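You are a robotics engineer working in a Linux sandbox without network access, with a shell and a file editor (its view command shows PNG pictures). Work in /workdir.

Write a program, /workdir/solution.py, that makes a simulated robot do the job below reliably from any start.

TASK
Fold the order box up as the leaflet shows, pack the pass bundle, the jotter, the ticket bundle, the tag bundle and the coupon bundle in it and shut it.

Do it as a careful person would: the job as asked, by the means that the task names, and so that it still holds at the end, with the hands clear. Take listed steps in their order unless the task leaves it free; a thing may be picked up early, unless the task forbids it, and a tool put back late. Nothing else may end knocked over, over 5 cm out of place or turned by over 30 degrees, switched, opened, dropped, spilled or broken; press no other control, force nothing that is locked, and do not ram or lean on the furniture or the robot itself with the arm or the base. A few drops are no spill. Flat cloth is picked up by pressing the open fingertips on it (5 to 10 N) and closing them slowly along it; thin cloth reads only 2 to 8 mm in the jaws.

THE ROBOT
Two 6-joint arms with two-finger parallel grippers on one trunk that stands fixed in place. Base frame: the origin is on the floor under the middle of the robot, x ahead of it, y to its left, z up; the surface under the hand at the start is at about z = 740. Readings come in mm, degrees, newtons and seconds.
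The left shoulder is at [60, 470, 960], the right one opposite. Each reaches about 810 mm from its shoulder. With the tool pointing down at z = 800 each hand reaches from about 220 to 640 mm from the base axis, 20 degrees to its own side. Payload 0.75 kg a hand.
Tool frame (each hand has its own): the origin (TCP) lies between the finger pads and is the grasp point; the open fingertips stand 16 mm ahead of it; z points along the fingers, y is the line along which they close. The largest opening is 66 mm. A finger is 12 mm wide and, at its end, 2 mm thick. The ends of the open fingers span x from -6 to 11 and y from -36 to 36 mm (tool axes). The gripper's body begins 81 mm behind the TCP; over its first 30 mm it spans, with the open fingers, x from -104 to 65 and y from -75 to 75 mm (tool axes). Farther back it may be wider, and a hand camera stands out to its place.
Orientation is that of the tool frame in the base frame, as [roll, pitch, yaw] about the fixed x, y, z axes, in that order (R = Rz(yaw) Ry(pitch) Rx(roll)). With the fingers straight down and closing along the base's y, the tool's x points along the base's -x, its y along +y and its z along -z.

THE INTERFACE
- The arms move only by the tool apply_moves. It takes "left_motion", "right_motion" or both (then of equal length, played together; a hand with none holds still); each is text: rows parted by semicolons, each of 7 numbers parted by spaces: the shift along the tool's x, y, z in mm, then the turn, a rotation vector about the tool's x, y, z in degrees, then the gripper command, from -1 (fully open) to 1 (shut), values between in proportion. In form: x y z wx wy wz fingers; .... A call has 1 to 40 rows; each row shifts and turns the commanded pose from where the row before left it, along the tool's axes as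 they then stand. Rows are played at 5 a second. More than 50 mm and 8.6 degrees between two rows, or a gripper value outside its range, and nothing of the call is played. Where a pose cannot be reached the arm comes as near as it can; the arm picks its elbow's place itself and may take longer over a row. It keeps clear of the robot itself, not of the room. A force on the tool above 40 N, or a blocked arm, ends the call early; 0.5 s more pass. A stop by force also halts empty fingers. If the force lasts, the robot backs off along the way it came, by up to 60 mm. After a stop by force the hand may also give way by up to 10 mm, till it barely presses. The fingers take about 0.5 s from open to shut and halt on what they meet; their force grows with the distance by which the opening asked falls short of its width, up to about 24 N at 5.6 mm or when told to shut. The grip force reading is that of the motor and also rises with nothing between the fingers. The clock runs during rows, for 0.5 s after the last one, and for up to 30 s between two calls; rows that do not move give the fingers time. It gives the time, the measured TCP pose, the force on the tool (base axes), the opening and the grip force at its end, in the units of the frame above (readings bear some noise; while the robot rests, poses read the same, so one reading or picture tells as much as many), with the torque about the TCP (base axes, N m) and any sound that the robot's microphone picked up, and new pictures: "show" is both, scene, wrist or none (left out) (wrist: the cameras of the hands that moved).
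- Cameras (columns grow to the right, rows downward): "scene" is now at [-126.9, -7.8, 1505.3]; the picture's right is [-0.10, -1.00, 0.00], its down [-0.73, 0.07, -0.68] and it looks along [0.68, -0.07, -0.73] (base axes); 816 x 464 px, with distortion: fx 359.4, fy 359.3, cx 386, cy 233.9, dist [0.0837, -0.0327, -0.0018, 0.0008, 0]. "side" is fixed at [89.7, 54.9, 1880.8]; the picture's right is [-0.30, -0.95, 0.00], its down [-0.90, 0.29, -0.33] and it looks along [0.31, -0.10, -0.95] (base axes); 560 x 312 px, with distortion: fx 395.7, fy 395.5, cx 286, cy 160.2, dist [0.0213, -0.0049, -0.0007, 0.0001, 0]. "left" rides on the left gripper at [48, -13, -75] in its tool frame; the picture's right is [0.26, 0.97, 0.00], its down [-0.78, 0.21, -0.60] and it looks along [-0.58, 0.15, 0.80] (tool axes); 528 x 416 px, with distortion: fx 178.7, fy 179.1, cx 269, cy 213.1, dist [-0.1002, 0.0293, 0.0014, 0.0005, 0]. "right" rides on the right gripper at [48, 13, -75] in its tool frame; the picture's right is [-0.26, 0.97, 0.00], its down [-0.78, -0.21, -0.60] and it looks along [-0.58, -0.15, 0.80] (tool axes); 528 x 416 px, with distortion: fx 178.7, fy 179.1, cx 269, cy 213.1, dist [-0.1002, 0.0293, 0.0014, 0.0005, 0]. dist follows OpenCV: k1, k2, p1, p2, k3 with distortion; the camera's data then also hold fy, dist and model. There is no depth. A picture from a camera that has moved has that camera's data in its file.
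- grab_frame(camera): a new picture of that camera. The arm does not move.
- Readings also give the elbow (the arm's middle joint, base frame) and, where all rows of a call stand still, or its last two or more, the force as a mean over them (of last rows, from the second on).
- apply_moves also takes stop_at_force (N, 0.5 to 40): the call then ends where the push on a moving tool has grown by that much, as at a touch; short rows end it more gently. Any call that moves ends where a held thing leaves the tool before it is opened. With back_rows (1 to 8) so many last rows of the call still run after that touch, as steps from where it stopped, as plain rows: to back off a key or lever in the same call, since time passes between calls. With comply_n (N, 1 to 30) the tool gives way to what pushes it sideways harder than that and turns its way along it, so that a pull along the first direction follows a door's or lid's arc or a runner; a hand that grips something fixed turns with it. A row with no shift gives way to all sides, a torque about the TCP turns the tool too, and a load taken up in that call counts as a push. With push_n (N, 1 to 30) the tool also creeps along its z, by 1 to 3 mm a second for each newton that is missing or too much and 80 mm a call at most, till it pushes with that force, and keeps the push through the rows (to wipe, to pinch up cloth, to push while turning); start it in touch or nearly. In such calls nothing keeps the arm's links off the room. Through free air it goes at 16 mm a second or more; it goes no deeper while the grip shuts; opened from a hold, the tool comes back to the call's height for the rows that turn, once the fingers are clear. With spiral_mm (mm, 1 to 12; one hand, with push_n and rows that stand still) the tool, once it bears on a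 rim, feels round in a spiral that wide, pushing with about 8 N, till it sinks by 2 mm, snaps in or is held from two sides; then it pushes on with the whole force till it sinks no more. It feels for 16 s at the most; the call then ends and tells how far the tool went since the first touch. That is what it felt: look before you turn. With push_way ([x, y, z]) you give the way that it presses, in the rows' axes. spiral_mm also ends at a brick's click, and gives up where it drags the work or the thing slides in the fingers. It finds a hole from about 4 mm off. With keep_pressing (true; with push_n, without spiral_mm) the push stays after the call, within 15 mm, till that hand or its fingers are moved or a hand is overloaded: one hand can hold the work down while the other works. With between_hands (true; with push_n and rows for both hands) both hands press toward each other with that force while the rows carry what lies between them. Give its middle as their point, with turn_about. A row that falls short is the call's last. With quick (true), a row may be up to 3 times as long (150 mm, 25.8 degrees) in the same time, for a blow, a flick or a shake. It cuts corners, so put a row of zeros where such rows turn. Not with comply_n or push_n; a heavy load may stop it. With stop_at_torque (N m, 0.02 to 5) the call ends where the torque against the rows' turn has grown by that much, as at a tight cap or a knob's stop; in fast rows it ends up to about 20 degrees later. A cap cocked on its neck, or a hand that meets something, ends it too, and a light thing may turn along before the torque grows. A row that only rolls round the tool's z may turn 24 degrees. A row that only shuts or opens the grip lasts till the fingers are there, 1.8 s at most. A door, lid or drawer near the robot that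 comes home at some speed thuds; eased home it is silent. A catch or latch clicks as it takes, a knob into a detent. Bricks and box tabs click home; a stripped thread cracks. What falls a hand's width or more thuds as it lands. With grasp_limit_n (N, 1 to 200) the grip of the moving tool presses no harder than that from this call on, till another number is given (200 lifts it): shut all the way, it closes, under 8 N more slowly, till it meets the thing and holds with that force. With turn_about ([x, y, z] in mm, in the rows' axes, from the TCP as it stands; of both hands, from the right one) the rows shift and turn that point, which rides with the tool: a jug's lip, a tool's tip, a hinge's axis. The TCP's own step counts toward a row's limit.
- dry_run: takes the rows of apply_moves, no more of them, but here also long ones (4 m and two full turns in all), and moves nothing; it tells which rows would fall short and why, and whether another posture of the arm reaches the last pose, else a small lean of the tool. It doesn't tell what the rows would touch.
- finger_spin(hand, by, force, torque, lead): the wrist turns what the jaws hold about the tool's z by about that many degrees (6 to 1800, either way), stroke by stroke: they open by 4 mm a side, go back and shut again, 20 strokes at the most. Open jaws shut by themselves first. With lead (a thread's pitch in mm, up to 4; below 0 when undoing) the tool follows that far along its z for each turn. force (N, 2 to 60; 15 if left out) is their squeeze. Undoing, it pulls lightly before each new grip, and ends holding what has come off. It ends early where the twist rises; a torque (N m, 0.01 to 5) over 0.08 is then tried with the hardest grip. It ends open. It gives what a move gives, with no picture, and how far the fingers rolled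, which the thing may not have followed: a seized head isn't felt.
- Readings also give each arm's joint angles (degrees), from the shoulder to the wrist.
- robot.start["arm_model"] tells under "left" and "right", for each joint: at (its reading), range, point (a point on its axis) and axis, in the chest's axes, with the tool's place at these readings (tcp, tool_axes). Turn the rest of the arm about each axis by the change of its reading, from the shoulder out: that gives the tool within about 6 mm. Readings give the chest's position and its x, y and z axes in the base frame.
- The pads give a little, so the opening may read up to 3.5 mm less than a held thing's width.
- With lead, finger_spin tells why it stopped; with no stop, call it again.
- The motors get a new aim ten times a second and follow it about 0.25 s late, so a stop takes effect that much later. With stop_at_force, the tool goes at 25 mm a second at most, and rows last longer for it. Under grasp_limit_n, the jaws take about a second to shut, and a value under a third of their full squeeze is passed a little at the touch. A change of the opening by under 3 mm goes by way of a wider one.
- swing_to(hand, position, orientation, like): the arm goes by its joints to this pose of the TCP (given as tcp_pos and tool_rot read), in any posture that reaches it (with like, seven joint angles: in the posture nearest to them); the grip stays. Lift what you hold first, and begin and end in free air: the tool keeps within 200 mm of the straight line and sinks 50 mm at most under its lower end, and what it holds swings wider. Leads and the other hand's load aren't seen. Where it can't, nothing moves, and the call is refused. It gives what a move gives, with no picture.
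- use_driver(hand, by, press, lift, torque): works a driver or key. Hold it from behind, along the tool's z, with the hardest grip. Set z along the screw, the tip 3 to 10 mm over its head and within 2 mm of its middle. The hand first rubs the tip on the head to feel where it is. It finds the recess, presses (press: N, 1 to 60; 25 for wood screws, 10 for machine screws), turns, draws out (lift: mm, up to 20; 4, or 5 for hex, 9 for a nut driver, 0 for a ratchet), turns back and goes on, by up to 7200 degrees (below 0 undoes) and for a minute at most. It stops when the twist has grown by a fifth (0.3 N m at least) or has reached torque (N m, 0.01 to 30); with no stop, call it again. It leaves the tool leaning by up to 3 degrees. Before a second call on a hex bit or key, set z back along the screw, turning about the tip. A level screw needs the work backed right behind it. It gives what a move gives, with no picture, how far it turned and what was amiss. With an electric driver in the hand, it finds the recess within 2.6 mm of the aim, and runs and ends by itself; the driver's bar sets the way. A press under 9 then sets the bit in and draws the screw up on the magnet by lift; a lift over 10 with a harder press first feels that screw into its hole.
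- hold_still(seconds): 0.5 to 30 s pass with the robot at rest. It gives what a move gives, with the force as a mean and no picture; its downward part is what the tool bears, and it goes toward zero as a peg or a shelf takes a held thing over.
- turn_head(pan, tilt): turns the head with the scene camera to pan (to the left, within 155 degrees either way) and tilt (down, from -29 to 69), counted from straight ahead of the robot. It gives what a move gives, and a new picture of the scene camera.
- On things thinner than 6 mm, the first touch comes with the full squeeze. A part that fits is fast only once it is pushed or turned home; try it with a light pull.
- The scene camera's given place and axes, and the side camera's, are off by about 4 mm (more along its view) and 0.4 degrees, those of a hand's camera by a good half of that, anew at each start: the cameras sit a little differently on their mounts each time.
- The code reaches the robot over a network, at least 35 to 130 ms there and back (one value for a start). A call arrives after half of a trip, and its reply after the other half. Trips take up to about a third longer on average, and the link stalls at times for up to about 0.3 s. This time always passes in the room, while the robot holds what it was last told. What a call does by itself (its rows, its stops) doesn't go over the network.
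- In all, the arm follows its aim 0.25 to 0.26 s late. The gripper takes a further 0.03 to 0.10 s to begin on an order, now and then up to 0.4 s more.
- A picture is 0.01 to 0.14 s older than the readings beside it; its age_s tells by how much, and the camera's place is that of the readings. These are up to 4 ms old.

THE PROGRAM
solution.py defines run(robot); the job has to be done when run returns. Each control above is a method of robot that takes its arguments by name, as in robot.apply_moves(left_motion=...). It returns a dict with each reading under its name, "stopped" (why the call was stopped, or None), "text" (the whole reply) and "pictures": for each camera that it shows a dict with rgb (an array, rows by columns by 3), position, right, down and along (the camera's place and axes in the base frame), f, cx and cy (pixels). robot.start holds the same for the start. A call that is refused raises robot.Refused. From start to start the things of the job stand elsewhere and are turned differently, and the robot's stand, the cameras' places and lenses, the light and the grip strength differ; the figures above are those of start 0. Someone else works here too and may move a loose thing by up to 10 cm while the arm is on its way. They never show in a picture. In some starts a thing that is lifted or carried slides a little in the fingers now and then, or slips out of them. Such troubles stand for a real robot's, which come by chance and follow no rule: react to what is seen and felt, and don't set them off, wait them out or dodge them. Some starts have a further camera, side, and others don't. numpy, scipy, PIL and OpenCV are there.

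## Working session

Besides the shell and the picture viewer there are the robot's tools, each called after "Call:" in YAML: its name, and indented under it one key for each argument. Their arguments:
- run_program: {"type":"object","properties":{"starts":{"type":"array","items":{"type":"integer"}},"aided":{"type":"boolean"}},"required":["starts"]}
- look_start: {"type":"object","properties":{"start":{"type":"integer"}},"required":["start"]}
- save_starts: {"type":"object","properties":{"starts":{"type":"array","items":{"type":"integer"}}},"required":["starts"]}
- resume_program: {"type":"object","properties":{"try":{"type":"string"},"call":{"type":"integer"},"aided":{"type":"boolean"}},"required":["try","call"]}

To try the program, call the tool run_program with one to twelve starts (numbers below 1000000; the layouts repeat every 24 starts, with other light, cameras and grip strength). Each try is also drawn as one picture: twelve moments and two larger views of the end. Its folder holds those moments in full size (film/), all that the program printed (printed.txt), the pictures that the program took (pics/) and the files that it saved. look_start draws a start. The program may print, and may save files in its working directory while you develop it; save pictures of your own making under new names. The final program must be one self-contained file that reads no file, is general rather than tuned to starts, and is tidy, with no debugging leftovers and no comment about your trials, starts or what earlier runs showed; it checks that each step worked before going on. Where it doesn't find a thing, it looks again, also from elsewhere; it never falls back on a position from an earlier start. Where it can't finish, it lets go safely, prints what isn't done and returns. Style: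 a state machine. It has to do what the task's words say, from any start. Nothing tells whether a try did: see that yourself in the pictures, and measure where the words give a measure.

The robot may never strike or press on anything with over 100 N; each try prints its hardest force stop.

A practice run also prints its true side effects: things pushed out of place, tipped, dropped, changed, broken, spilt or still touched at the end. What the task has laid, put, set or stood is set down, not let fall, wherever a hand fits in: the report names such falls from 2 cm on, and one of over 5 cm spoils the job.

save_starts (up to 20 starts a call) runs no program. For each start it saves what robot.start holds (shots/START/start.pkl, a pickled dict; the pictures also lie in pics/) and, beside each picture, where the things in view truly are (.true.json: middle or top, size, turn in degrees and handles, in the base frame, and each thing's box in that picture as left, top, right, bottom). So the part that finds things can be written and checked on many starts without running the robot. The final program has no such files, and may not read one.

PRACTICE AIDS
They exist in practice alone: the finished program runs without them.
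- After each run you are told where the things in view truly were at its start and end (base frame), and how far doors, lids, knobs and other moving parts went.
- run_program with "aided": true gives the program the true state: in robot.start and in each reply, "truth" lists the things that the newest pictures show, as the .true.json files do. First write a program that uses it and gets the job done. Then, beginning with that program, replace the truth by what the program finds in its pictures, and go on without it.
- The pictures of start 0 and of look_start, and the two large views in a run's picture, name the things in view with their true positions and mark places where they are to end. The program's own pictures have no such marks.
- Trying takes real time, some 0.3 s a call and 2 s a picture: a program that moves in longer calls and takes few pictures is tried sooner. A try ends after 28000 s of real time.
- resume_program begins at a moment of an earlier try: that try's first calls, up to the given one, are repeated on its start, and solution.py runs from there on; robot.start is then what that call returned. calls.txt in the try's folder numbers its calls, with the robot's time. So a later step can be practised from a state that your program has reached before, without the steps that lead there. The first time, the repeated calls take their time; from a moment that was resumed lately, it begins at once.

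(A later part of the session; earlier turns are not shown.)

```bash
cd /workdir && cat src/f_steps.py src/g_fold.py
```

```text
# ------------------------------------------------- watching and placing the box

CAMERAS = ("scene", *HANDS)
FITTING = 0.7               # the least share of the outline that matches where the estimate is right


class Moved(Trouble):
    """The box is not where it was."""


def rest_pose(hand):
    return Pose((330, SIDE_OF[hand] * 430, 1020), DOWN, WIDEST)


def rest(rig):
    travel(rig, {hand: rest_pose(hand) for hand in HANDS})


def best_fit(rig, views, guesses=({},), reaches=(12, 8, 5, 3, 3)):
    """Of the guesses (crease angles by name) the one that fits the views best: its match and its estimate."""
    trials = []
    for guess in guesses:
        trial = rig.estimate.supposing(guess)
        trials.append((trial.fit(views, reaches) - 0.004 * len(trials), trial))
    say("  fit", vec(*[100 * match for match, _ in trials]), describe(max(trials, key=lambda pair: pair[0])[1]), true_state(rig))
    return max(trials, key=lambda pair: pair[0])


def search_box(rig, guesses=({},)):
    """Find the box anew from the head, with the hands out of the way."""
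    rest(rig)
    view = rig.view("scene")
    rig.estimate.x[PLACE] = find_box(rig.estimate, view, rig.estimate.x[2] + np.arange(-180, 180, 4))
    rig.estimate.loosen(10, 3)
    match, trial = best_fit(rig, [view], guesses, (8, 5, 3, 3))
    if match < FITTING:
        raise Moved("the box is not to be seen as it should be")
    rig.estimate.take(trial)


def calibrate(rig):
    """Learn the errors of each arm from how the flat blank looks to its camera in several postures."""
    for hand in HANDS:
        fitted = 0
        for x, y, distance, tilt, swivel, roll in (
                (0, 90, 330, 10, 0, 0), (-40, 120, 230, 5, 0, 70), (40, 120, 230, 5, 0, -70),
                (0, 110, 230, 35, 30, 0), (-60, 60, 230, 30, -35, 0)):
            target = box_point(rig, x, y if hand == "left" else -y - 60, 0)
            pose = looking(hand, target, distance, tilt, heading(hand, target) + swivel, roll)
            if reach_margin(hand, pose.position, pose.axes) < 4:
                continue
            travel(rig, {hand: pose})
            rig.move({hand: [pose]})
            match, trial = best_fit(rig, [rig.view(hand)], reaches=(24, 16, 10, 5, 3, 3)[fitted > 1:])
            if match < FITTING:
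                raise Moved("the %s hand does not see the blank where it should be" % hand)
            rig.estimate.take(trial)
            fitted += 1
        travel(rig, {hand: rest_pose(hand)})


def stand_back(rig):
    """Take both hands out of the way, to where their cameras see the part of the box that is being worked on."""
    lids = np.vstack([lid_spheres(rig.estimate.supposing(outcome)) for outcome in [{}, *rig.outcomes]])
    poses = {}
    for hand in HANDS:
        target = box_point(rig, 0, 70 * SIDE_OF[hand] + rig.focus, 0)
        options = []
        for distance, tilt, swivel in product((290, 340, 390), (25, 40), (15, -10, -35)):
            pose = looking(hand, target, distance, tilt, heading(hand, target) - swivel * SIDE_OF[hand])
            cost = distance / 25 + tilt / 5 - swivel / 15
            options.append((min(freedom(hand, [pose]) + 25, card_room(hand, [pose], lids), 35) - cost, pose))
        poses[hand] = max(options, key=lambda pair: pair[0])[1]
    travel(rig, poses)


def inspect(rig):
    """See where the box is now, and which of the outcomes of the last step has come about."""
    rig.estimate.loosen(5, 2)
    for attempt in range(2):
        stand_back(rig)
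        match, trial = best_fit(rig, [rig.view(camera) for camera in CAMERAS], rig.outcomes, (16, 10, 5, 3, 3))
        if match > FITTING:
            rig.estimate.take(trial).settle()
            rig.outcomes = [{}]
            return
        if attempt == 0:
            search_box(rig, rig.outcomes)
    raise Moved("the box is not to be seen as it should be")


def confirm_box(rig):
    """Make sure that the box has stayed where it was while the hands were on their way."""
    trial = Estimate().take(rig.estimate)
    trial.loosen(5, 2)
    match = trial.fit([rig.view("scene")], (6, 3, 3))
    shift = abs(trial.x - rig.estimate.x)[PLACE]
    say("  confirm %.2f" % match, shift)
    if match < 0.55 or (shift > (5, 5, 2.5)).any():
        raise Moved("the box has been moved")


def hover(pose, height=15):
    return pose.but(UP * height, force=(0, 0, 0))


def withdrawn(pose, distance):
    return pose.but(-pose.axes[:, 2] * distance, force=(0, 0, 0))


def take_places(rig, ways, heights={}):
    """Bring each hand down from above to the first pose of its way."""
    travel(rig, {hand: hover(poses[0], heights.get(hand, 15)) for hand, poses in ways.items()})
    confirm_box(rig)
    for hand in ways:
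        rig.trim(hand)
    rig.move({hand: [hover(poses[0], 0), poses[0]] for hand, poses in ways.items()}, speed=5)


def let_go(rig, hand):
    rig.move({hand: [hover(rig.goal(hand), 0), hover(rig.goal(hand))]})


def slide_places(start, end):
    count = 2 + int(max(np.linalg.norm((end - start)[:2]) / 10, abs(end - start)[2] / 2.5))
    return [start + (end - start) * t for t in np.linspace(0, 1, count)]


def slide_spots(rig):
    """For each hand the spots (cost, x, y, z) where the card is firm and free."""
    if lid_slope(rig) > 8 or rig.packed:
        return {"left": [(0, 0, WALL_Y - 3, WALL_HEIGHT + CARD)], "right": [(0, -60, -52, CARD)]}
    front = [(0, 0, 120), (2, -50, 120), (2, 50, 120)] if rig.estimate.angle("front") < 5 else []
    spots = {"left": front + [(3, 0, 50), (4, -40, 40), (4, 40, 40)],
             "right": [(0, 0, -200), (2, -40, -200), (2, 40, -200), (4, 0, -130), (4, 0, -270)]}
    return {hand: [(*spot, CARD) for spot in spots[hand]] for hand in HANDS}


def slide_box(rig, place, press=9):
    """Press a fingertip of each hand on the flat card and slide the box over the table to the place."""
    places = slide_places(rig.estimate.x[PLACE], place)
    options = {hand: [] for hand in HANDS}
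    for hand, spots in slide_spots(rig).items():
        for (cost, *spot), lean in product(spots, (0, 10, 20, 30, 38)):
            points = [vec(*p[:2], TABLE) + rz(p[2]) @ spot for p in places]
            drag = unit(points[-1] - points[0]) * press * 0.6
            poses = [resting_on(point, leaning(heading(hand, np.mean(points, 0)), lean), 0, press) for point in points]
            options[hand].append((cost + abs(lean - 10) / 5, poses[:1] + [pose.but(force=pose.force + drag) for pose in poses]))
    ways = choose(rig, options)
    take_places(rig, ways)
    rig.move({hand: poses[1:] for hand, poses in ways.items()})
    for hand in HANDS:
        rig.trim(hand)
    rig.move({hand: poses[-1:] for hand, poses in ways.items()}, wait=1)
    rig.estimate.x[PLACE] = place
    rig.estimate.loosen(6, 2)
    for arm in rig.arms.values():
        arm.trim[:] = 0
    rig.move({hand: [poses[-1].but(force=(0, 0, -press)), hover(poses[-1], 0), hover(poses[-1])]
              for hand, poses in ways.items()})


# ------------------------------------------------------------------ folding

FULL_GRIP = 200
CREASE = 0.004 / 176        # N m per degree for each mm of a crease
SET_FROM, SET_SHARE = 12, 0.55      # a crease keeps this share of what it is bent beyond that angle
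HELD_SHARE = 0.64                   # and this share where it is held for a while
BASE_SPOTS = {hand: [(0, 0, 55 * s), (1, -20, 70 * s), (2, 0, 110 * s)] for hand, s in SIDE_OF.items()}
LID_SPOTS = [(0, 0, -160), (2, 0, -150), (4, 0, -125)]

Fold = namedtuple("Fold", "hand along width length squeeze aim least spots")
FOLDS = {
    ("side", NEAR): Fold("right", -55, 51.1, 176, 12, 90, 86, BASE_SPOTS["left"]),
    ("side", FAR): Fold("left", 60, 51.1, 176, 12, 90, 86, BASE_SPOTS["right"]),
    "top": Fold("left", 0, 55.9, 176, 7.5, 76, 55, BASE_SPOTS["right"]),
    ("wing", NEAR): Fold("right", -250, 43.4, 165, 12, 95, 88, LID_SPOTS),
    ("wing", FAR): Fold("right", -250, 43.4, 165, 12, 95, 88, LID_SPOTS),
    "flap": Fold("right", 0, 43.3, 174, 12, 55, 42, LID_SPOTS),
}
EARS = [("ear", side, end) for end in (FRONT, BACK) for side in (NEAR, FAR)]
FRONT_SHUT = {"front": 90, "top": 90, "inner": 90}
FRONT_SPRUNG = [dict(zip(FRONT_SHUT, angles)) for angles in ((50, 70, 48), (50, 30, 72), (45, 75, 5), (25, 75, 5))]


def hinge_frame(rig, name, along):
    """A point on the crease, and the directions outward, along the crease and up off the parent."""
    panel = PANELS[name]
    axes, origin = rig.estimate.frames()[panel.parent]
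    axis = axes @ panel.axis
    return origin + axes @ (panel.hinge + abs(panel.axis) * along), np.cross(axes[:, 2], axis), axis, axes[:, 2]


def raised(rig, name):
    """How far the panel's free end stands up from its parent."""
    return rig.estimate.angle(name) + (rig.estimate.angle("inner") if name == "top" else 0)


def holds(rig, hand, spots, drag=(0, 0, 0), force=23):
    """Ways to press the open fingertips on the flat card at one of the spots (cost, x, y)."""
    ways = []
    for (cost, x, y), lean, swivel in product(spots, (10, 20, 30, 38), (0, -20, 20, -40, 40)):
        point = box_point(rig, x, y, CARD)
        pose = resting_on(point, leaning(heading(hand, point) + swivel, lean), 56, force)
        ways.append((cost + abs(lean - 20) / 5 + abs(swivel) / 15, [pose, pose.but(force=pose.force + drag)]))
    return ways


def pinches(rig, name):
    """Ways to stand one fingertip behind the crease, pinch the flat panel's edge with the other and tip it up."""
    fold = FOLDS[name]
    inset = 6.0 if fold.width > 50 else 8.0
    span = fold.width + inset
    hinge, out, axis, _ = hinge_frame(rig, name, fold.along)

    def way(flip, pitch):
        foot = hinge - out * inset + UP * (CARD / 2 + 5 * abs(np.sin(pitch * RAD)))

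        def pose(tilt, gap, force=0, height=0):
            axes = turn(axis * tilt) @ pointing(out * flip, out * pitch)
            return at_tip(foot + UP * height, axes, min(gap, WIDEST), -flip, (0, 0, -force))
        return [pose(-2.2, span + 5, 19), pose(-2.2, span - 7, 19).but(out * 3), pose(36, span - 7, 19).but(out * 1.5),
                pose(36, span + 7, 5), pose(36, span + 7, 0, 20)]

    return [(abs(pitch) / 3, way(flip, pitch)) for flip in (1, -1) for pitch in (0, 8, -8, 16, -16)]


def pinch_up(rig, name):
    """Bend a flat panel up far enough to get a fingertip under its edge."""
    hand = FOLDS[name].hand
    ways = choose(rig, {hand: pinches(rig, name)})
    take_places(rig, ways)
    say("  pinch", name, rig.shortfall(hand) @ box_axes(rig))
    rig.outcomes = [{name: 10}]
    rig.pinches += 1
    pinch, tip, *release = ways[hand][1:]
    rig.move({hand: [pinch.but(gap=pinch.gap - 8)]}, wait=2, grasp_limit_n=FOLDS[name].squeeze)
    say("  pinched", rig.shortfall(hand) @ box_axes(rig), rig.reply[hand + "_finger_gap"], rig.reply[hand + "_grip_force"])
    rig.move({hand: [tip.but(gap=tip.gap - 8)]})
    say("  tipped", rig.reply[hand + "_finger_gap"], rig.reply[hand + "_grip_force"])
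    probe(rig, (hand,), "tipped")
    rig.move({hand: release}, grasp_limit_n=FULL_GRIP)


def sweeps(rig, name, peak, overlap=11):
    """Ways to carry a raised panel over with the pad of the outer finger."""
    fold = FOLDS[name]
    hinge, out, axis, up = hinge_frame(rig, name, fold.along)
    start = raised(rig, name)

    def way(flip, pitch):
        axes = pointing(out * flip, out * pitch)
        poses = []
        for angle in np.linspace(start, peak, 2 + int((peak - start) / 9)):
            radial, inward = (turn(axis * angle) @ v for v in (out, up))
            strain = angle - max(start, SET_SHARE * (angle - SET_FROM))
            force = inward * 1000 * CREASE * fold.length * strain / (fold.width - overlap / 2)
            force -= radial * np.interp(angle, (50, 90), (4, 0))
            point = hinge - inward * CARD / 2
            point += radial * fold.width - up * overlap if angle < 90 else radial * (fold.width - overlap)
            point[2] = max(point[2], TABLE + 1.5 + 5 * abs(axes[2, 0]))
            poses.append(at_tip(point, axes, WIDEST, flip, force))
        return [poses[0].but(out * 6, force=(0, 0, 0))] + poses

    return [(abs(pitch) / 4, way(flip, pitch)) for flip in (1, -1) for pitch in (0, 10, -10, 20, -20, 30, -30)]


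def fold_over(rig, name):
    """Fold a raised panel over beyond its angle and hold it there till the crease has set."""
    fold = FOLDS[name]
    hand, holder = fold.hand, OTHER[fold.hand]
    start, peak = raised(rig, name), SET_FROM + fold.aim / HELD_SHARE
    if start > 0.8 * fold.aim:
        peak = min(rig.peaks.get(name, peak) + (fold.aim - start) / HELD_SHARE, 170)
    outward = hinge_frame(rig, name, 0)[1]
    ways = choose(rig, {hand: sweeps(rig, name, peak), holder: holds(rig, holder, fold.spots, 3 * outward)})
    poses = ways[hand]
    take_places(rig, ways)
    ears = {ear: -14 for ear in EARS if PANELS[ear].parent == name}
    rig.outcomes = [{name: angle, **ears} for angle in (fold.aim, fold.aim / 2, 5)]
    if name == "top":
        rig.outcomes.append({"top": 4, "inner": fold.aim})
    rig.peaks[name], rig.pinches = peak, 0
    rig.move({hand: poses[1:], holder: ways[holder][1:]}, speed=8)
    for wait in (3, 3, 25):
        say("  fold", name, round(peak), "short", rig.shortfall(hand) @ box_axes(rig))
        rig.trim(hand, 1)
        rig.move({hand: poses[-1:]}, wait=wait)
    say("  at peak", rig.shortfall(hand) @ box_axes(rig), rig.reply[hand + "_wrist_force"])
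    probe(rig, (hand,), "peak")
    rig.arms[hand].trim[:] = 0
    back = int(len(poses) * max(fold.aim - 25 - start, 0) / (peak - start))
    rig.move({hand: [pose.but(force=(0, 0, 0)) for pose in poses[back:][::-1]], holder: ways[holder][:1]}, speed=10)
    let_go(rig, holder)


def ear_turns(rig, name, peak=148, radius=36):
    """Ways to take an ear between the fingers from above and turn it about its crease."""
    _, side, end = name
    box = box_axes(rig)
    start = rig.estimate.angle(name)
    hinge = box_point(rig, side * (SIDE_X + 1), end * EAR_Y, 22)

    def way(flip, pitch, lean):
        def pose(angle, gap):
            turned = box @ rz(side * end * angle)
            axes = ry(-lean) @ turned @ pointing((flip, 0, 0), (pitch, 0, 0))
            return at_tip(hinge + turned @ vec(0, end * radius, 0), axes, gap)
        return [pose(start, 36), *[pose(angle, 0) for angle in np.linspace(start, peak, 12)],
                pose(110, 0), pose(84, 0), pose(84, 24)]

    return [(abs(pitch) / 3 + lean, way(flip, pitch, lean))
            for flip in (1, -1) for pitch in (0, 10, -10) for lean in (0, 3, 6)]


def turn_ear(rig, name):
    hand = "left" if name[2] == FRONT else "right"
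    holder = OTHER[hand]
    ways = choose(rig, {hand: ear_turns(rig, name), holder: holds(rig, holder, BASE_SPOTS[holder])})
    poses = ways[hand]
    take_places(rig, ways, {hand: 45})
    side = PANELS[name].parent
    rig.outcomes = [{name: angle, side: rig.estimate.angle(side)} for angle in (83, 40, -10)]
    rig.move({hand: poses[1:2]}, wait=2)
    say("  ear", name, rig.reply[hand + "_finger_gap"])
    if rig.reply[hand + "_finger_gap"] < 0.8:
        raise Trouble("the fingers missed an ear")
    rig.move({hand: poses[2:-3]}, spin=7, wait=25)
    rig.move({hand: poses[-3:-1]}, spin=7)
    rig.move({hand: [poses[-1], hover(poses[-1], 45)]}, speed=15)
    let_go(rig, holder)


def front_lifts(rig, x=55, peak=58, depth=22):
    """Ways to take the upright inner wall between the fingers and lift the front wall by it."""
    box, (axes, origin) = box_axes(rig), rig.estimate.frames()["inner"]
    hinge = box_point(rig, x, WALL_Y, CARD / 2)
    foot = (origin + axes @ vec(x, INNER_Y - 4, 0) - hinge) @ box
    front = rig.estimate.angle("front")
    bend = rig.estimate.angle("top") + rig.estimate.angle("inner")

    def way(flip, pitch, last):
        def pose(angle, gap):
            slope = np.interp(angle, (front, peak), (front + bend, last))
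            point = rx(angle - front) @ foot + rx(slope) @ vec(0, INNER_END - INNER_Y + 4 - depth, 0)
            return at_tip(hinge + box @ point, box @ rx(slope - 90) @ pointing((0, flip, 0), (0, pitch, 0)), gap)
        return [pose(front, 40), *[pose(angle, 0) for angle in np.linspace(front, peak, 7)],
                pose(peak / 2, 0), pose(peak / 2, 36)]

    return [(abs(pitch) / 3 + (120 - last) / 3, way(flip, pitch, last))
            for flip in (1, -1) for pitch in (0, 10, 20) for last in (120, 110, 100)]


def lift_front(rig):
    """Bend the front wall up far enough to get a fingertip under it."""
    ways = choose(rig, {"left": front_lifts(rig), "right": holds(rig, "right", [(0, -25, -10), (4, -25, -25)])})
    poses = ways["left"]
    take_places(rig, ways, {"left": 35})
    creases = {name: rig.estimate.angle(name) for name in ("top", "inner")}
    rig.outcomes = [{"front": angle, **creases} for angle in (27, 5)]
    rig.move({"left": poses[1:2]}, wait=2)
    if rig.reply["left_finger_gap"] < 0.8:
        raise Trouble("the fingers missed the inner wall")
    rig.move({"left": poses[2:-2]}, speed=8, wait=15)
    probe(rig, ("right",), "lifted")
    rig.move({"left": poses[-2:-1]}, speed=8)
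    rig.move({"left": [poses[-1], poses[-1], hover(poses[-1], 40)]}, speed=15)
    let_go(rig, "right")


def front_rolls(rig, x=30):
    """Ways to push the front wall upright, turn the inner wall down, squeeze both together and let go."""
    box = box_axes(rig)

    def way(flip, pitch):
        def pose(y, z, tilt, gap, push=0, down=0):
            axes = box @ rx(-tilt) @ pointing((0, flip, 0), (0, pitch, 0))
            return at_tip(box_point(rig, x, y, z), axes, gap, -flip, box @ vec(0, -push, -down))
        return [pose(165, 54, 50, 52), pose(140, 56, 50, 52, 1), pose(120, 63, 50, 52, 2), pose(103, 69, 50, 52, 3),
                pose(82, 75, 50, 52, 4), pose(59, 78, 50, 52, 5), pose(54, 66, 37, 49, 4), pose(51, 53, 24, 46, 3, 3),
                pose(53, 37, 12, 41, 3, 7), pose(61, 23, 3, 32, 2, 10), pose(71, 20, 0, 22, 2, 8), pose(88, 20, 0, 0, 1, 3),
                pose(84, 20, 0, 8.5, 1, 3), pose(84, 10, 0, 8.5, 1, 6), pose(74, 10, 0, 30)]

    return [(abs(pitch - 15) / 3, way(flip, pitch)) for flip in (1, -1) for pitch in (0, 10, 20)]


def top_presses(rig, x=-70):
    """Ways to stand the shut fingertips on top of the front wall."""
    point = box_point(rig, x, WALL_Y - 5, WALL_HEIGHT + CARD + 1)
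    return [(abs(lean - 20) / 4 + abs(swivel) / 10,
             [resting_on(point, box_axes(rig) @ ry(-pitch) @ leaning(90, lean) @ rz(swivel), 0, 8)])
            for lean in (10, 20, 30) for pitch in (0, 10, 20) for swivel in (0, 20, -20)]


def lock_front(rig):
    """Raise the front wall over the ears, turn the inner wall down behind them and press its tabs home."""
    ways = choose(rig, {"left": front_rolls(rig), "right": holds(rig, "right", [(0, 10, -45), (2, 0, -55)])})
    start, *roll, near, squeeze, ease_off, draw, release = ways["left"]
    press = choose(rig, {"left": [(0, [draw, hover(release, 60)])], "right": top_presses(rig)})["right"][0]
    take_places(rig, ways)
    rig.clicks = 0
    caught = {name: 90 for name in (("side", NEAR), ("side", FAR), *EARS[:2])}
    rig.outcomes = [{**FRONT_SHUT, **caught}, *FRONT_SPRUNG]
    rig.move({"left": roll[:5]}, speed=7)
    probe(rig, ("right", "scene"), "risen")
    rig.move({"left": roll[5:]}, speed=5)
    probe(rig, ("right", "scene"), "rolled")
    rig.move({"left": [near, squeeze]}, speed=3, wait=3)
    probe(rig, ("right",), "squeezed")
    rig.move({"left": [ease_off]}, wait=2)
    let_go(rig, "right")
    press = press.but(-rig.shortfall("left") * (1, 1, 0))
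    travel(rig, {"right": hover(press)}, 100)
    rig.trim("right")
    rig.move({"right": [hover(press, 0), press]}, speed=4)
    probe(rig, ("right", "left"), "touched")
    for force in (15, 22, 29):
        rig.move({"left": [draw], "right": [press.but(force=(0, 0, -force))]}, speed=3, wait=2)
        say("  seat", force, rig.clicks)
        probe(rig, ("right",), "seat")
    rig.move({"left": [release], "right": [press]}, wait=2)
    rig.move({"left": [hover(release, 60)], "right": [hover(press, 0), hover(press, 30)]}, speed=10)
```

```bash
cd /workdir && cat src/g_pack.py src/h_lid.py
```

```text
# ------------------------------------------------------ handling the bundles

BERTHS = {      # x, y and yaw in the box's frame, and the height of what the bundle rests on
    "pass bundle": (39, 22, 90, CARD),
    "jotter": (39, 22, 90, CARD + BUNDLE_HEIGHT),
    "ticket bundle": (-42, 22, 90, CARD),
    "tag bundle": (-42, 22, 90, CARD + BUNDLE_HEIGHT),
    "coupon bundle": (-3, -53, 0, CARD),
}
TABLE_TILES = [vec(x, y) for x in (340, 600) for y in (-520, -260, 0, 260, 520)]
SURE = 0.4
CLEARANCE = 25.0
GRIP_HEIGHT = 2.5


class Bundle:
    """Where a bundle lies: x, y and yaw, and the height of what it rests on."""

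    def __init__(self, name, place, floor=0.0):
        self.name, self.place, self.floor = name, place, floor
        self.length, self.width = BUNDLES[name][:2]

    def distance(self, points):
        """The least level distance of the points from the bundle."""
        local = abs((points[:, :2] - self.place[:2]) @ rz(self.place[2])[:2, :2]) - (self.length / 2, self.width / 2)
        return (np.linalg.norm(np.maximum(local, 0), axis=1) + np.minimum(local.max(1), 0)).min()

    def points(self):
        grid = np.stack(np.meshgrid(*[np.linspace(-0.5, 0.5, 7)] * 2), -1).reshape(-1, 2) * (self.length, self.width)
        return self.place[:2] + grid @ rz(self.place[2])[:2, :2].T

    def grip(self, lean, flip, reverse, shift, tilt=0):
        """The open gripper astride the bundle."""
        along = rz(self.place[2] + reverse)
        height = TABLE + self.floor + GRIP_HEIGHT + 5 * np.sin(lean * RAD) + 0.2 * abs(tilt)
        point = vec(*self.place[:2], height) + along @ vec(shift + 5 * np.tan(lean * RAD), 0, 0)
        return at_tip(point, along @ rx(tilt) @ ry(-lean) @ DOWN @ rz(flip), min(self.width + 15, WIDEST))


def berth(rig, name):
    x, y, yaw, floor = BERTHS[name]
    return Bundle(name, vec(*box_point(rig, x, y, 0)[:2], rig.estimate.x[2] + yaw), floor)


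def in_tray(rig, point):
    """How far the point lies inside the tray's walls (below zero: outside)."""
    local = abs((point[:2] - rig.estimate.x[:2]) @ box_axes(rig)[:2, :2]) - (SIDE_X, WALL_Y)
    return -np.linalg.norm(np.maximum(local, 0)) - min(local.max(), 0)


def floor_under(rig, name, place):
    """The height of what a bundle at this place rests on."""
    for other in rig.bundles.values():
        if other.name != name and other.floor < BUNDLE_HEIGHT and other.distance(place[None]) < -3:
            return other.floor + BUNDLE_HEIGHT
    above = vec(*place[:2], TABLE + 300)
    return CARD if np.isfinite(card_depth(rig.estimate.frames(), above, -UP[None])[0]) else 0.0


def see_bundle(rig, view, name, centres, reach=132, floor=0.0, yaws=range(-180, 180, 12)):
    """The bundle as this view shows it near one of the centres, on the table or on the card; else None."""
    near_card = [centre for centre in centres if in_tray(rig, centre) > -300 - reach]
    found = [spot_bundle(rig.estimate, view, name, around, reach, yaws, floor=floor, ground=ground)
             for around, ground in ((centres, ON_TABLE), (near_card, ON_CARD)) if around]
    place, score = max(found, key=lambda pair: pair[1])
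    rival = max(match_bundle(rig.estimate, view, other, place, 12, 3.0, place[2] + vec(0, 180), floor, ground)[1]
                for other in BUNDLES if other != name for ground in (ON_TABLE, ON_CARD))
    say("  see", name, view.camera, place, "%.2f rival %.2f" % (score, rival), [round(float(f[1]), 2) for f in found], errs(rig, name, place))
    return Bundle(name, place, floor_under(rig, name, place)) if score > max(SURE, rival) else None


def find_bundles(rig, names):
    """Look for those of the bundles whose place is not known: from the head, then with the hands' cameras."""
    def search(view, centres):
        for name in names:
            if name not in rig.bundles:
                bundle = see_bundle(rig, view, name, centres)
                if bundle:
                    rig.bundles[name] = bundle
        return all(name in rig.bundles for name in names)

    if all(name in rig.bundles for name in names):
        return
    rest(rig)
    if search(rig.view("scene"), TABLE_TILES):
        return
    for hand, x, y in (("left", 430, 380), ("right", 430, -400), ("left", *rig.estimate.x[:2]),
                       ("right", 560, -330), ("left", 560, 300), ("right", 330, -220), ("left", 330, 250)):
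        target = vec(x, y, TABLE)
        travel(rig, {hand: looking(hand, target, 300, 12, heading(hand, target)), OTHER[hand]: rest_pose(OTHER[hand])})
        if search(rig.view(hand), [target[:2] + corner for corner in product((-125, 125), repeat=2)]):
            return
    raise Trouble("the %s is nowhere to be seen" % next(name for name in names if name not in rig.bundles))


def transfers(rig, bundle, target):
    """The best hand for taking the bundle to the target, with its score and its two grips."""
    others = [other for other in rig.bundles.values() if other.name != bundle.name and other.floor > bundle.floor - 8]
    ways = []
    for lean, flip, reverse, shift, tilt in product((0, 10, 20), (0, 180), (0, 180), (0, -15, 15), (0, -5, 5)):
        grip = bundle.grip(lean, flip, reverse, shift, tilt)
        tips = np.array([grip.tip(finger) for finger in (-1, 1)])
        crowding = max([11 - other.distance(tips) for other in others] + [0])
        cost = lean / 4 + abs(shift) / 4 + abs(tilt) + crowding
        for leave in (target.grip(lean, flip, turned, shift) for turned in (0, 180)):
            ways.append((cost, [grip, leave, hover(leave, 66 - target.floor)]))
    best = {}
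    for hand in HANDS:
        swivel = lambda poses: np.ptp([joint_angles(hand, p.position, p.axes)[5] for p in poses])
        options = [(cost + swivel(poses) / 100, poses) for cost, poses in ways
                   if min(reach_margin(hand, p.position, p.axes) for p in poses) > 2]
        best[hand] = ranked(rig.estimate, hand, options, 12)[0] if options else (-99, None)
    hand = max(HANDS, key=lambda hand: best[hand][0])
    say("  transfer", bundle.name, hand, round(best[hand][0]))
    return (hand, *best[hand])


def draw_nearer(rig, bundle):
    """Press the fingertips on a bundle that lies where it cannot be gripped and draw it toward a better place."""
    hand = "left" if bundle.place[1] > 0 else "right"
    top = vec(*bundle.place[:2], TABLE + bundle.floor + BUNDLE_HEIGHT)
    toward = vec(400, 420 * SIDE_OF[hand], top[2]) - top
    things = np.vstack([card_spheres(rig.estimate.frames())[:, :2]]
                       + [other.points() for other in rig.bundles.values() if other.name != bundle.name])
    ways = []
    for swerve, length, lean in product((0, -25, 25, -50, 50), (70, 45), (0, 15, 30, 40, 50)):
        shift = rz(swerve) @ unit(toward) * length
        room = min(Bundle(bundle.name, bundle.place + shift * t).distance(things) for t in (0.5, 1))
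        start = resting_on(top, leaning(heading(hand, top), lean), 14, 9)
        drag = start.force + 5 * unit(shift)
        cost = lean / 5 - shift @ unit(toward) / 10 - min(room, 15) / 2
        ways.append((cost, [start, start.but(force=drag), start.but(shift, force=drag)]))
    poses = choose(rig, {hand: ways})[hand]
    del rig.bundles[bundle.name]
    travel(rig, {hand: hover(poses[0], 20), OTHER[hand]: rest_pose(OTHER[hand])}, 100)
    rig.move({hand: [hover(poses[0], 0), poses[0]]}, speed=4)
    rig.move({hand: poses[1:]}, speed=10)
    rig.move({hand: [hover(poses[-1], 0), hover(poses[-1], 30)]}, speed=10)
    rig.bundles[bundle.name] = Bundle(bundle.name, bundle.place + poses[-1].position - poses[0].position)


def take_bundle(rig, hand, bundle, grip):
    """Feel for the floor beside the bundle and close the fingers on it just above."""
    travel(rig, {hand: hover(grip, 25)}, 60)
    rig.trim(hand)
    rig.move({hand: [hover(grip, 6), hover(grip, -4)]}, speed=6)
    height = rig.now(hand).position[2] - grip.position[2] + GRIP_HEIGHT
    say("  touch %.1f" % height, rig.reply[hand + "_wrist_force"])
    if height > 9.5:
        raise Trouble("a finger came down on something beside the %s" % bundle.name)
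    grip = hover(grip, height)
    rig.move({hand: [grip, grip, grip.but(gap=bundle.width - 9)]}, wait=2)
    if abs(rig.reply[hand + "_finger_gap"] - bundle.width + 1) > 3.5:
        raise Trouble("the fingers did not close on the %s" % bundle.name)
    rig.carried = hand, rig.goal(hand)


def carry_way(rig, hand, start, end):
    """Poses from one grip to the other: low over the table, and just over the walls of the tray."""
    def lifted(pose):
        clear = -in_tray(rig, pose.tip()) if rig.estimate.angle("front") > 45 else np.inf
        height = TABLE + GRIP_HEIGHT + np.interp(clear, (60, 78), (66, 30))
        return within_reach(hand, pose.but(UP * (height - pose.tip()[2]), gap=start.gap, force=(0, 0, 1)))
    return [lifted(start)] + way_across(rig, hand, start, end, 18, lambda poses: [lifted(pose) for pose in poses])


def put_bundle(rig, hand, bundle, grip, target, leave):
    """Carry the bundle over, allow for how it then sits in the fingers, and set it down."""
    way = carry_way(rig, hand, rig.goal(hand), leave)
    low = max(next((k for k, pose in enumerate(way) if pose.tip()[2] > TABLE + 45), len(way)), 1)
    rig.move({hand: way[:low]}, speed=25, carrying=True)
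    now = rig.now(hand)
    turned = now.axes @ grip.axes.T
    middle = now.position + turned @ (vec(*bundle.place[:2], TABLE + bundle.floor) - grip.position)
    lengthwise = unit(now.axes[:, 0] * (1, 1, 0))
    yaw = bundle.place[2] + np.arctan2(turned[1, 0], turned[0, 0]) / RAD
    held = see_bundle(rig, rig.view(hand), bundle.name, [middle], 24, middle[2] - TABLE, [yaw])
    slid = (held.place - middle)[:2] @ lengthwise[:2] if held else 0
    say("  slid %.1f" % slid)
    leave = leave.but(-slid * unit(leave.axes[:, 0] * (1, 1, 0)), gap=way[0].gap)
    rig.move({hand: carry_way(rig, hand, way[low - 1], leave)}, speed=22, carrying=True)
    if in_tray(rig, target.place) > 0:
        confirm_box(rig)
    rig.move({hand: [hover(leave, 22)]}, speed=22, carrying=True)
    rig.trim(hand, (0.6, 0.6, 0))
    rig.move({hand: [hover(leave, 14), hover(leave, 7)]}, speed=8, carrying=True)
    rig.move({hand: [leave.but(force=(0, 0, -3))]}, speed=3)
    say("  down", rig.now(hand).position - leave.position)
    free = leave.but(gap=bundle.width + 6)
    rig.carried = None
    rig.move({hand: [free]}, wait=2)
    rig.move({hand: [hover(free, 20), hover(free, 55 - target.floor),
                     within_reach(hand, hover(free, 95 - target.floor).but(gap=WIDEST))]}, speed=15, wait=1)


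def back_off(rig):
    """Set down whatever is held, open the fingers and take both hands up and away."""
    if rig.carried and rig.reply[rig.carried[0] + "_grip_force"] > 5 < rig.reply[rig.carried[0] + "_finger_gap"]:
        hand, grip = rig.carried
        rig.carried = None
        rig.move({hand: carry_way(rig, hand, rig.goal(hand).but(gap=grip.gap), grip) + [grip.but(force=(0, 0, -3))]}, speed=10)
    rig.carried = None
    for hand in HANDS:
        pose = rig.goal(hand).but(force=(0, 0, 0))
        rig.move({hand: [pose, *[pose.but(gap=min(rig.now(hand).gap + 10, WIDEST))] * 2]}, grasp_limit_n=FULL_GRIP)
        rig.move({hand: [within_reach(hand, withdrawn(rig.goal(hand), np.clip(TABLE + 100 - pose.tip()[2], 40, 100)))]}, speed=15)


def move_bundle(rig, name, target):
    """Take the bundle to the target and see where it has come to lie; or, if it has moved, only see that."""
    bundle = rig.bundles[name]
    hand, score, grips = transfers(rig, bundle, target)
    if score < -8:
        draw_nearer(rig, bundle)
        return
    del rig.bundles[name]
    travel(rig, {hand: within_reach(hand, hover(grips[0], 85)).but(gap=WIDEST), OTHER[hand]: rest_pose(OTHER[hand])}, 100)
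    seen = see_bundle(rig, rig.view(hand), name, [bundle.place], floor=bundle.floor)
    if not seen:
        return
    taker, score, grips = transfers(rig, seen, target)
    if np.linalg.norm((seen.place - bundle.place)[:2]) < 25 and taker == hand and score >= -8:
        take_bundle(rig, hand, seen, grips[0])
        put_bundle(rig, hand, seen, grips[0], target, grips[1])
        seen = see_bundle(rig, rig.view(hand), name, [target.place], 40, target.floor)
    if seen:
        rig.bundles[name] = seen


def swept_by(rig, places):
    """Points of the table that the box covers on its way to these places."""
    way = [rig.estimate.x[PLACE]]
    for place in places:
        way += slide_places(way[-1], place)
    return np.vstack([card_spheres(panel_frames(place, rig.estimate.x[ANGLES]))[:, :2] for place in way[::2] + way[-1:]])


def parking_place(rig, name, swept):
    """A place on the table, clear of the box's way and of the other bundles, where the bundle is easily taken again."""
    bundle = rig.bundles[name]
    others = np.vstack([other.points() for other in rig.bundles.values() if other.name != name])
    options = []
    for hand, ys in (("left", range(260, 521, 20)), ("right", range(-490, -199, 20))):
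        for x, y, swivel in product(range(270, 591, 20), ys, (0, -45, 45, 90)):
            span = np.linalg.norm((x, y) - SHOULDER[hand][:2])
            cost = np.linalg.norm((x, y) - bundle.place[:2]) / 15 + max(span - 460, 260 - span, 0) / 5 + abs(swivel) / 15
            if (y > 0) == (bundle.place[1] > 0):
                options.append((cost, Bundle(name, vec(x, y, heading(hand, vec(x, y, 0)) + swivel))))
    best = np.inf, None
    for cost, place in sorted(options, key=lambda pair: pair[0]):
        if cost < best[0]:
            cost += 2 * (max(CLEARANCE + 15 - place.distance(swept), 0) + max(30 - place.distance(others), 0))
            best = min(best, (cost, place), key=lambda pair: pair[0])
    say("  park", name, best[1].place, round(best[0]))
    return best[1]


# --------------------------------------------------------- shutting the lid
# A step of the fingertips behind the lid: the back wall's angle, the lid's angle, the distance
# from the lid's hinge, and the forces into the lid and along it.

RAISING = [(45, 0, 160, 0, 0), (70, 0, 140, 1, 0), (88, 0, 90, 1, 0), (90, 18, 85, 3, 1)]
SHUTTING = [(75, 0, 125, 1, 0), (90, 0, 85, 3, 0), (90, 15, 85, 3, 1), (90, 30, 80, 2, 1.5), (90, 45, 80, 2, 1.5),
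            (90, 58, 80, 2, 1.5)]
SHUT = {"back": 88, "lid": 92, "flap": 88}


def lid_point(rig, back, lid, x, along, depth):
    """A point of the lid at these crease angles: so far from its hinge and so far off its inner face."""
    hinge = vec(x, -WALL_Y, CARD / 2) + rx(-back) @ vec(0, LID_Y + WALL_Y, 0)
    return box_point(rig, *(hinge + rx(-back - lid) @ vec(0, -along, depth)))


def tray_holds(rig):
    """Ways for the left hand to hold the empty tray down, clear of the lid that comes up."""
    lid = lid_spheres(rig.estimate.supposing({"back": 80, "lid": 42}))
    ways = [(cost, [at_tip(pose.tip(), pose.axes @ rz(roll), 30, 0, pose.force)])
            for cost, (pose, _) in holds(rig, "left", [(0, 0, 25), (2, 0, 35)]) for roll in (0, 180, 45, -45)]
    return [(cost + max(30 - gap_between(spheres_of(poses), lid), 0), poses) for cost, poses in ways]


def lid_lifts(rig, top=62):
    """Ways to take the near wing between the fingers and swing lid and back wall up by it."""
    box, back, lid = box_axes(rig), rig.estimate.angle("back"), rig.estimate.angle("lid")

    def way(flip, first, last):
        def pose(angle, gap, pull=0):
            axes = box @ rx(-np.interp(angle, (0, top), (first, last))) @ pointing((flip, 0, 0))
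            point = lid_point(rig, angle, lid, 1.5 - WING_X, 110, 28)
            return Pose(point - axes @ vec(3, 0, 8), axes, gap, box @ rx(-angle) @ vec(0, -pull, 0))
        return [pose(back, 40), pose(back, 0), *[pose(angle, 0, 2) for angle in np.linspace(back, top, 10)],
                pose(50, 0), pose(40, 0), pose(31, 0), pose(31, 30)]

    return [((top - last + first) / 3, way(flip, first, last))
            for flip in (1, -1) for first in (-25, -35) for last in (10, 20, 30)]


def lift_lid(rig):
    """Bend the back wall up far enough to get the fingertips under the lid."""
    ways = choose(rig, {"right": lid_lifts(rig), "left": tray_holds(rig)})
    poses = ways["right"]
    take_places(rig, ways, {"right": 45, "left": 25})
    rig.outcomes = [{"back": back, "lid": lid} for back, lid in ((20, 8), (5, 15), (0, 0))]
    rig.move({"right": poses[1:2]}, wait=2)
    if rig.reply["right_finger_gap"] < 0.8:
        raise Trouble("the fingers missed the wing")
    rig.move({"right": poses[2:-4]}, speed=10, wait=20)
    probe(rig, ("scene",), "lid lifted")
    rig.move({"right": poses[-4:-1]}, speed=10)
    rig.move({"right": [poses[-1], poses[-1], withdrawn(poses[-1], 60)]}, speed=15)
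    let_go(rig, "left")


def lid_pushes(rig, steps):
    """Ways to come in behind the lid and follow its outer face with the fingertips through the steps still to go."""
    box, back, lid = box_axes(rig), rig.estimate.angle("back"), rig.estimate.angle("lid")
    steps = [step for step in steps[:-1] if step[0] + step[1] > back + lid] + steps[-1:]

    def way(swivel, last):
        def pose(back, lid, along, push=0, drag=0):
            axes = box @ leaning(90 - swivel * max(lid, 0) / 90, np.interp(back + lid, (105, 165), (55, last)))
            force = box @ rx(-back - lid) @ vec(0, -drag, push)
            return at_tip(lid_point(rig, back, lid, 0, along, -CARD / 2 - 4), axes, 50, 0, force)
        behind = pose(back, lid - 14, steps[0][2] + 5)
        return [withdrawn(behind, 30), behind] + [pose(*step) for step in steps]

    return [(abs(last - 30) / 10 + swivel / 20, way(swivel, last)) for swivel in (0, 15, 30) for last in (20, 30, 40)]


def push_back_up(rig):
    """Push the back wall upright against the ears and hold it there till its crease has set."""
    ways = choose(rig, {"right": lid_pushes(rig, RAISING), "left": tray_holds(rig)}, {"back": 80, "lid": 42})
    poses = ways["right"]
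    take_places(rig, ways, {"right": 0, "left": 25})
    rig.outcomes = [{"back": back, "lid": lid} for back, lid in ((46, 18), (46, 0), (20, 20))]
    rig.move({"right": poses[1:]}, speed=9)
    probe(rig, ("scene",), "lid pushed")
    upright = at_tip(lid_point(rig, 90, 0, 0, 12, -CARD / 2 - 3), poses[-1].axes, 50, 0, box_axes(rig) @ vec(0, 5, 0))
    rig.move({"right": [upright]}, speed=7, wait=10)
    probe(rig, ("scene",), "back upright")
    rig.move({"right": [upright.but(box_axes(rig) @ vec(0, -190, 40), force=(0, 0, 0))]}, speed=10)
    let_go(rig, "left")


def shut_lid(rig, tuck_at=70):
    """Push the lid over while the left hand braces the tray, tuck the flap in behind the front wall and push on."""
    box, flap = box_axes(rig), rig.estimate.angle("flap")
    steps = SHUTTING + [(90, tuck_at, 80, 2, 1.5), (90, 81, 80, 3, 1.5), (90, 90, 80, 5, 2)]
    *over, entered, home = choose(rig, {"right": lid_pushes(rig, steps)}, SHUT)["right"]

    def before(y, z):
        return at_tip(box_point(rig, 0, y, z), box @ leaning(-90, 50), 56)

    def on_flap(lid, angle, along, push):
        axes = box @ rx(-90 - lid - angle)
        point = lid_point(rig, 90, lid, 0, LID_Y - FLAP_Y, 0) + axes @ vec(0, -along, -4)
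        return at_tip(point, before(0, 0).axes, 56, 0, axes @ vec(0, 0, push))

    take_places(rig, {"right": over, "left": [before(WALL_Y + 20, 40)]}, {"right": 0})
    rig.outcomes = [SHUT, *[dict(zip(SHUT, angles)) for angles in ((88, 80, 92), (83, 60, flap), (83, 60, 0), (50, 50, flap))]]
    rig.move({"left": [before(WALL_Y + 6, 40)]}, speed=5)
    rig.move({"right": over[1:]}, speed=6)
    probe(rig, ("scene",), "lid over")
    start = min(flap - 20, 45)
    rig.move({"left": [before(125, 45), before(135, 110), on_flap(tuck_at, start, 33, 0)]}, speed=10)
    rig.move({"left": [on_flap(tuck_at, angle, 33, max(angle - flap, 0) / 10) for angle in np.linspace(start, 104, 6)]}, speed=4)
    probe(rig, ("scene",), "tucked")
    rig.move({"left": [on_flap(81, 98, 17, 5)], "right": [entered]}, speed=3)
    probe(rig, ("scene",), "entered")
    rig.move({"left": [before(115, 75)]}, speed=8)
    rig.move({"right": [home]}, speed=3, wait=2)
    say("  home", rig.shortfall("right") @ box, rig.reply["right_wrist_force"])
    probe(rig, ("scene",), "home")
    rig.move({"right": [hover(home, 0), hover(home, 90)]}, speed=8)
```

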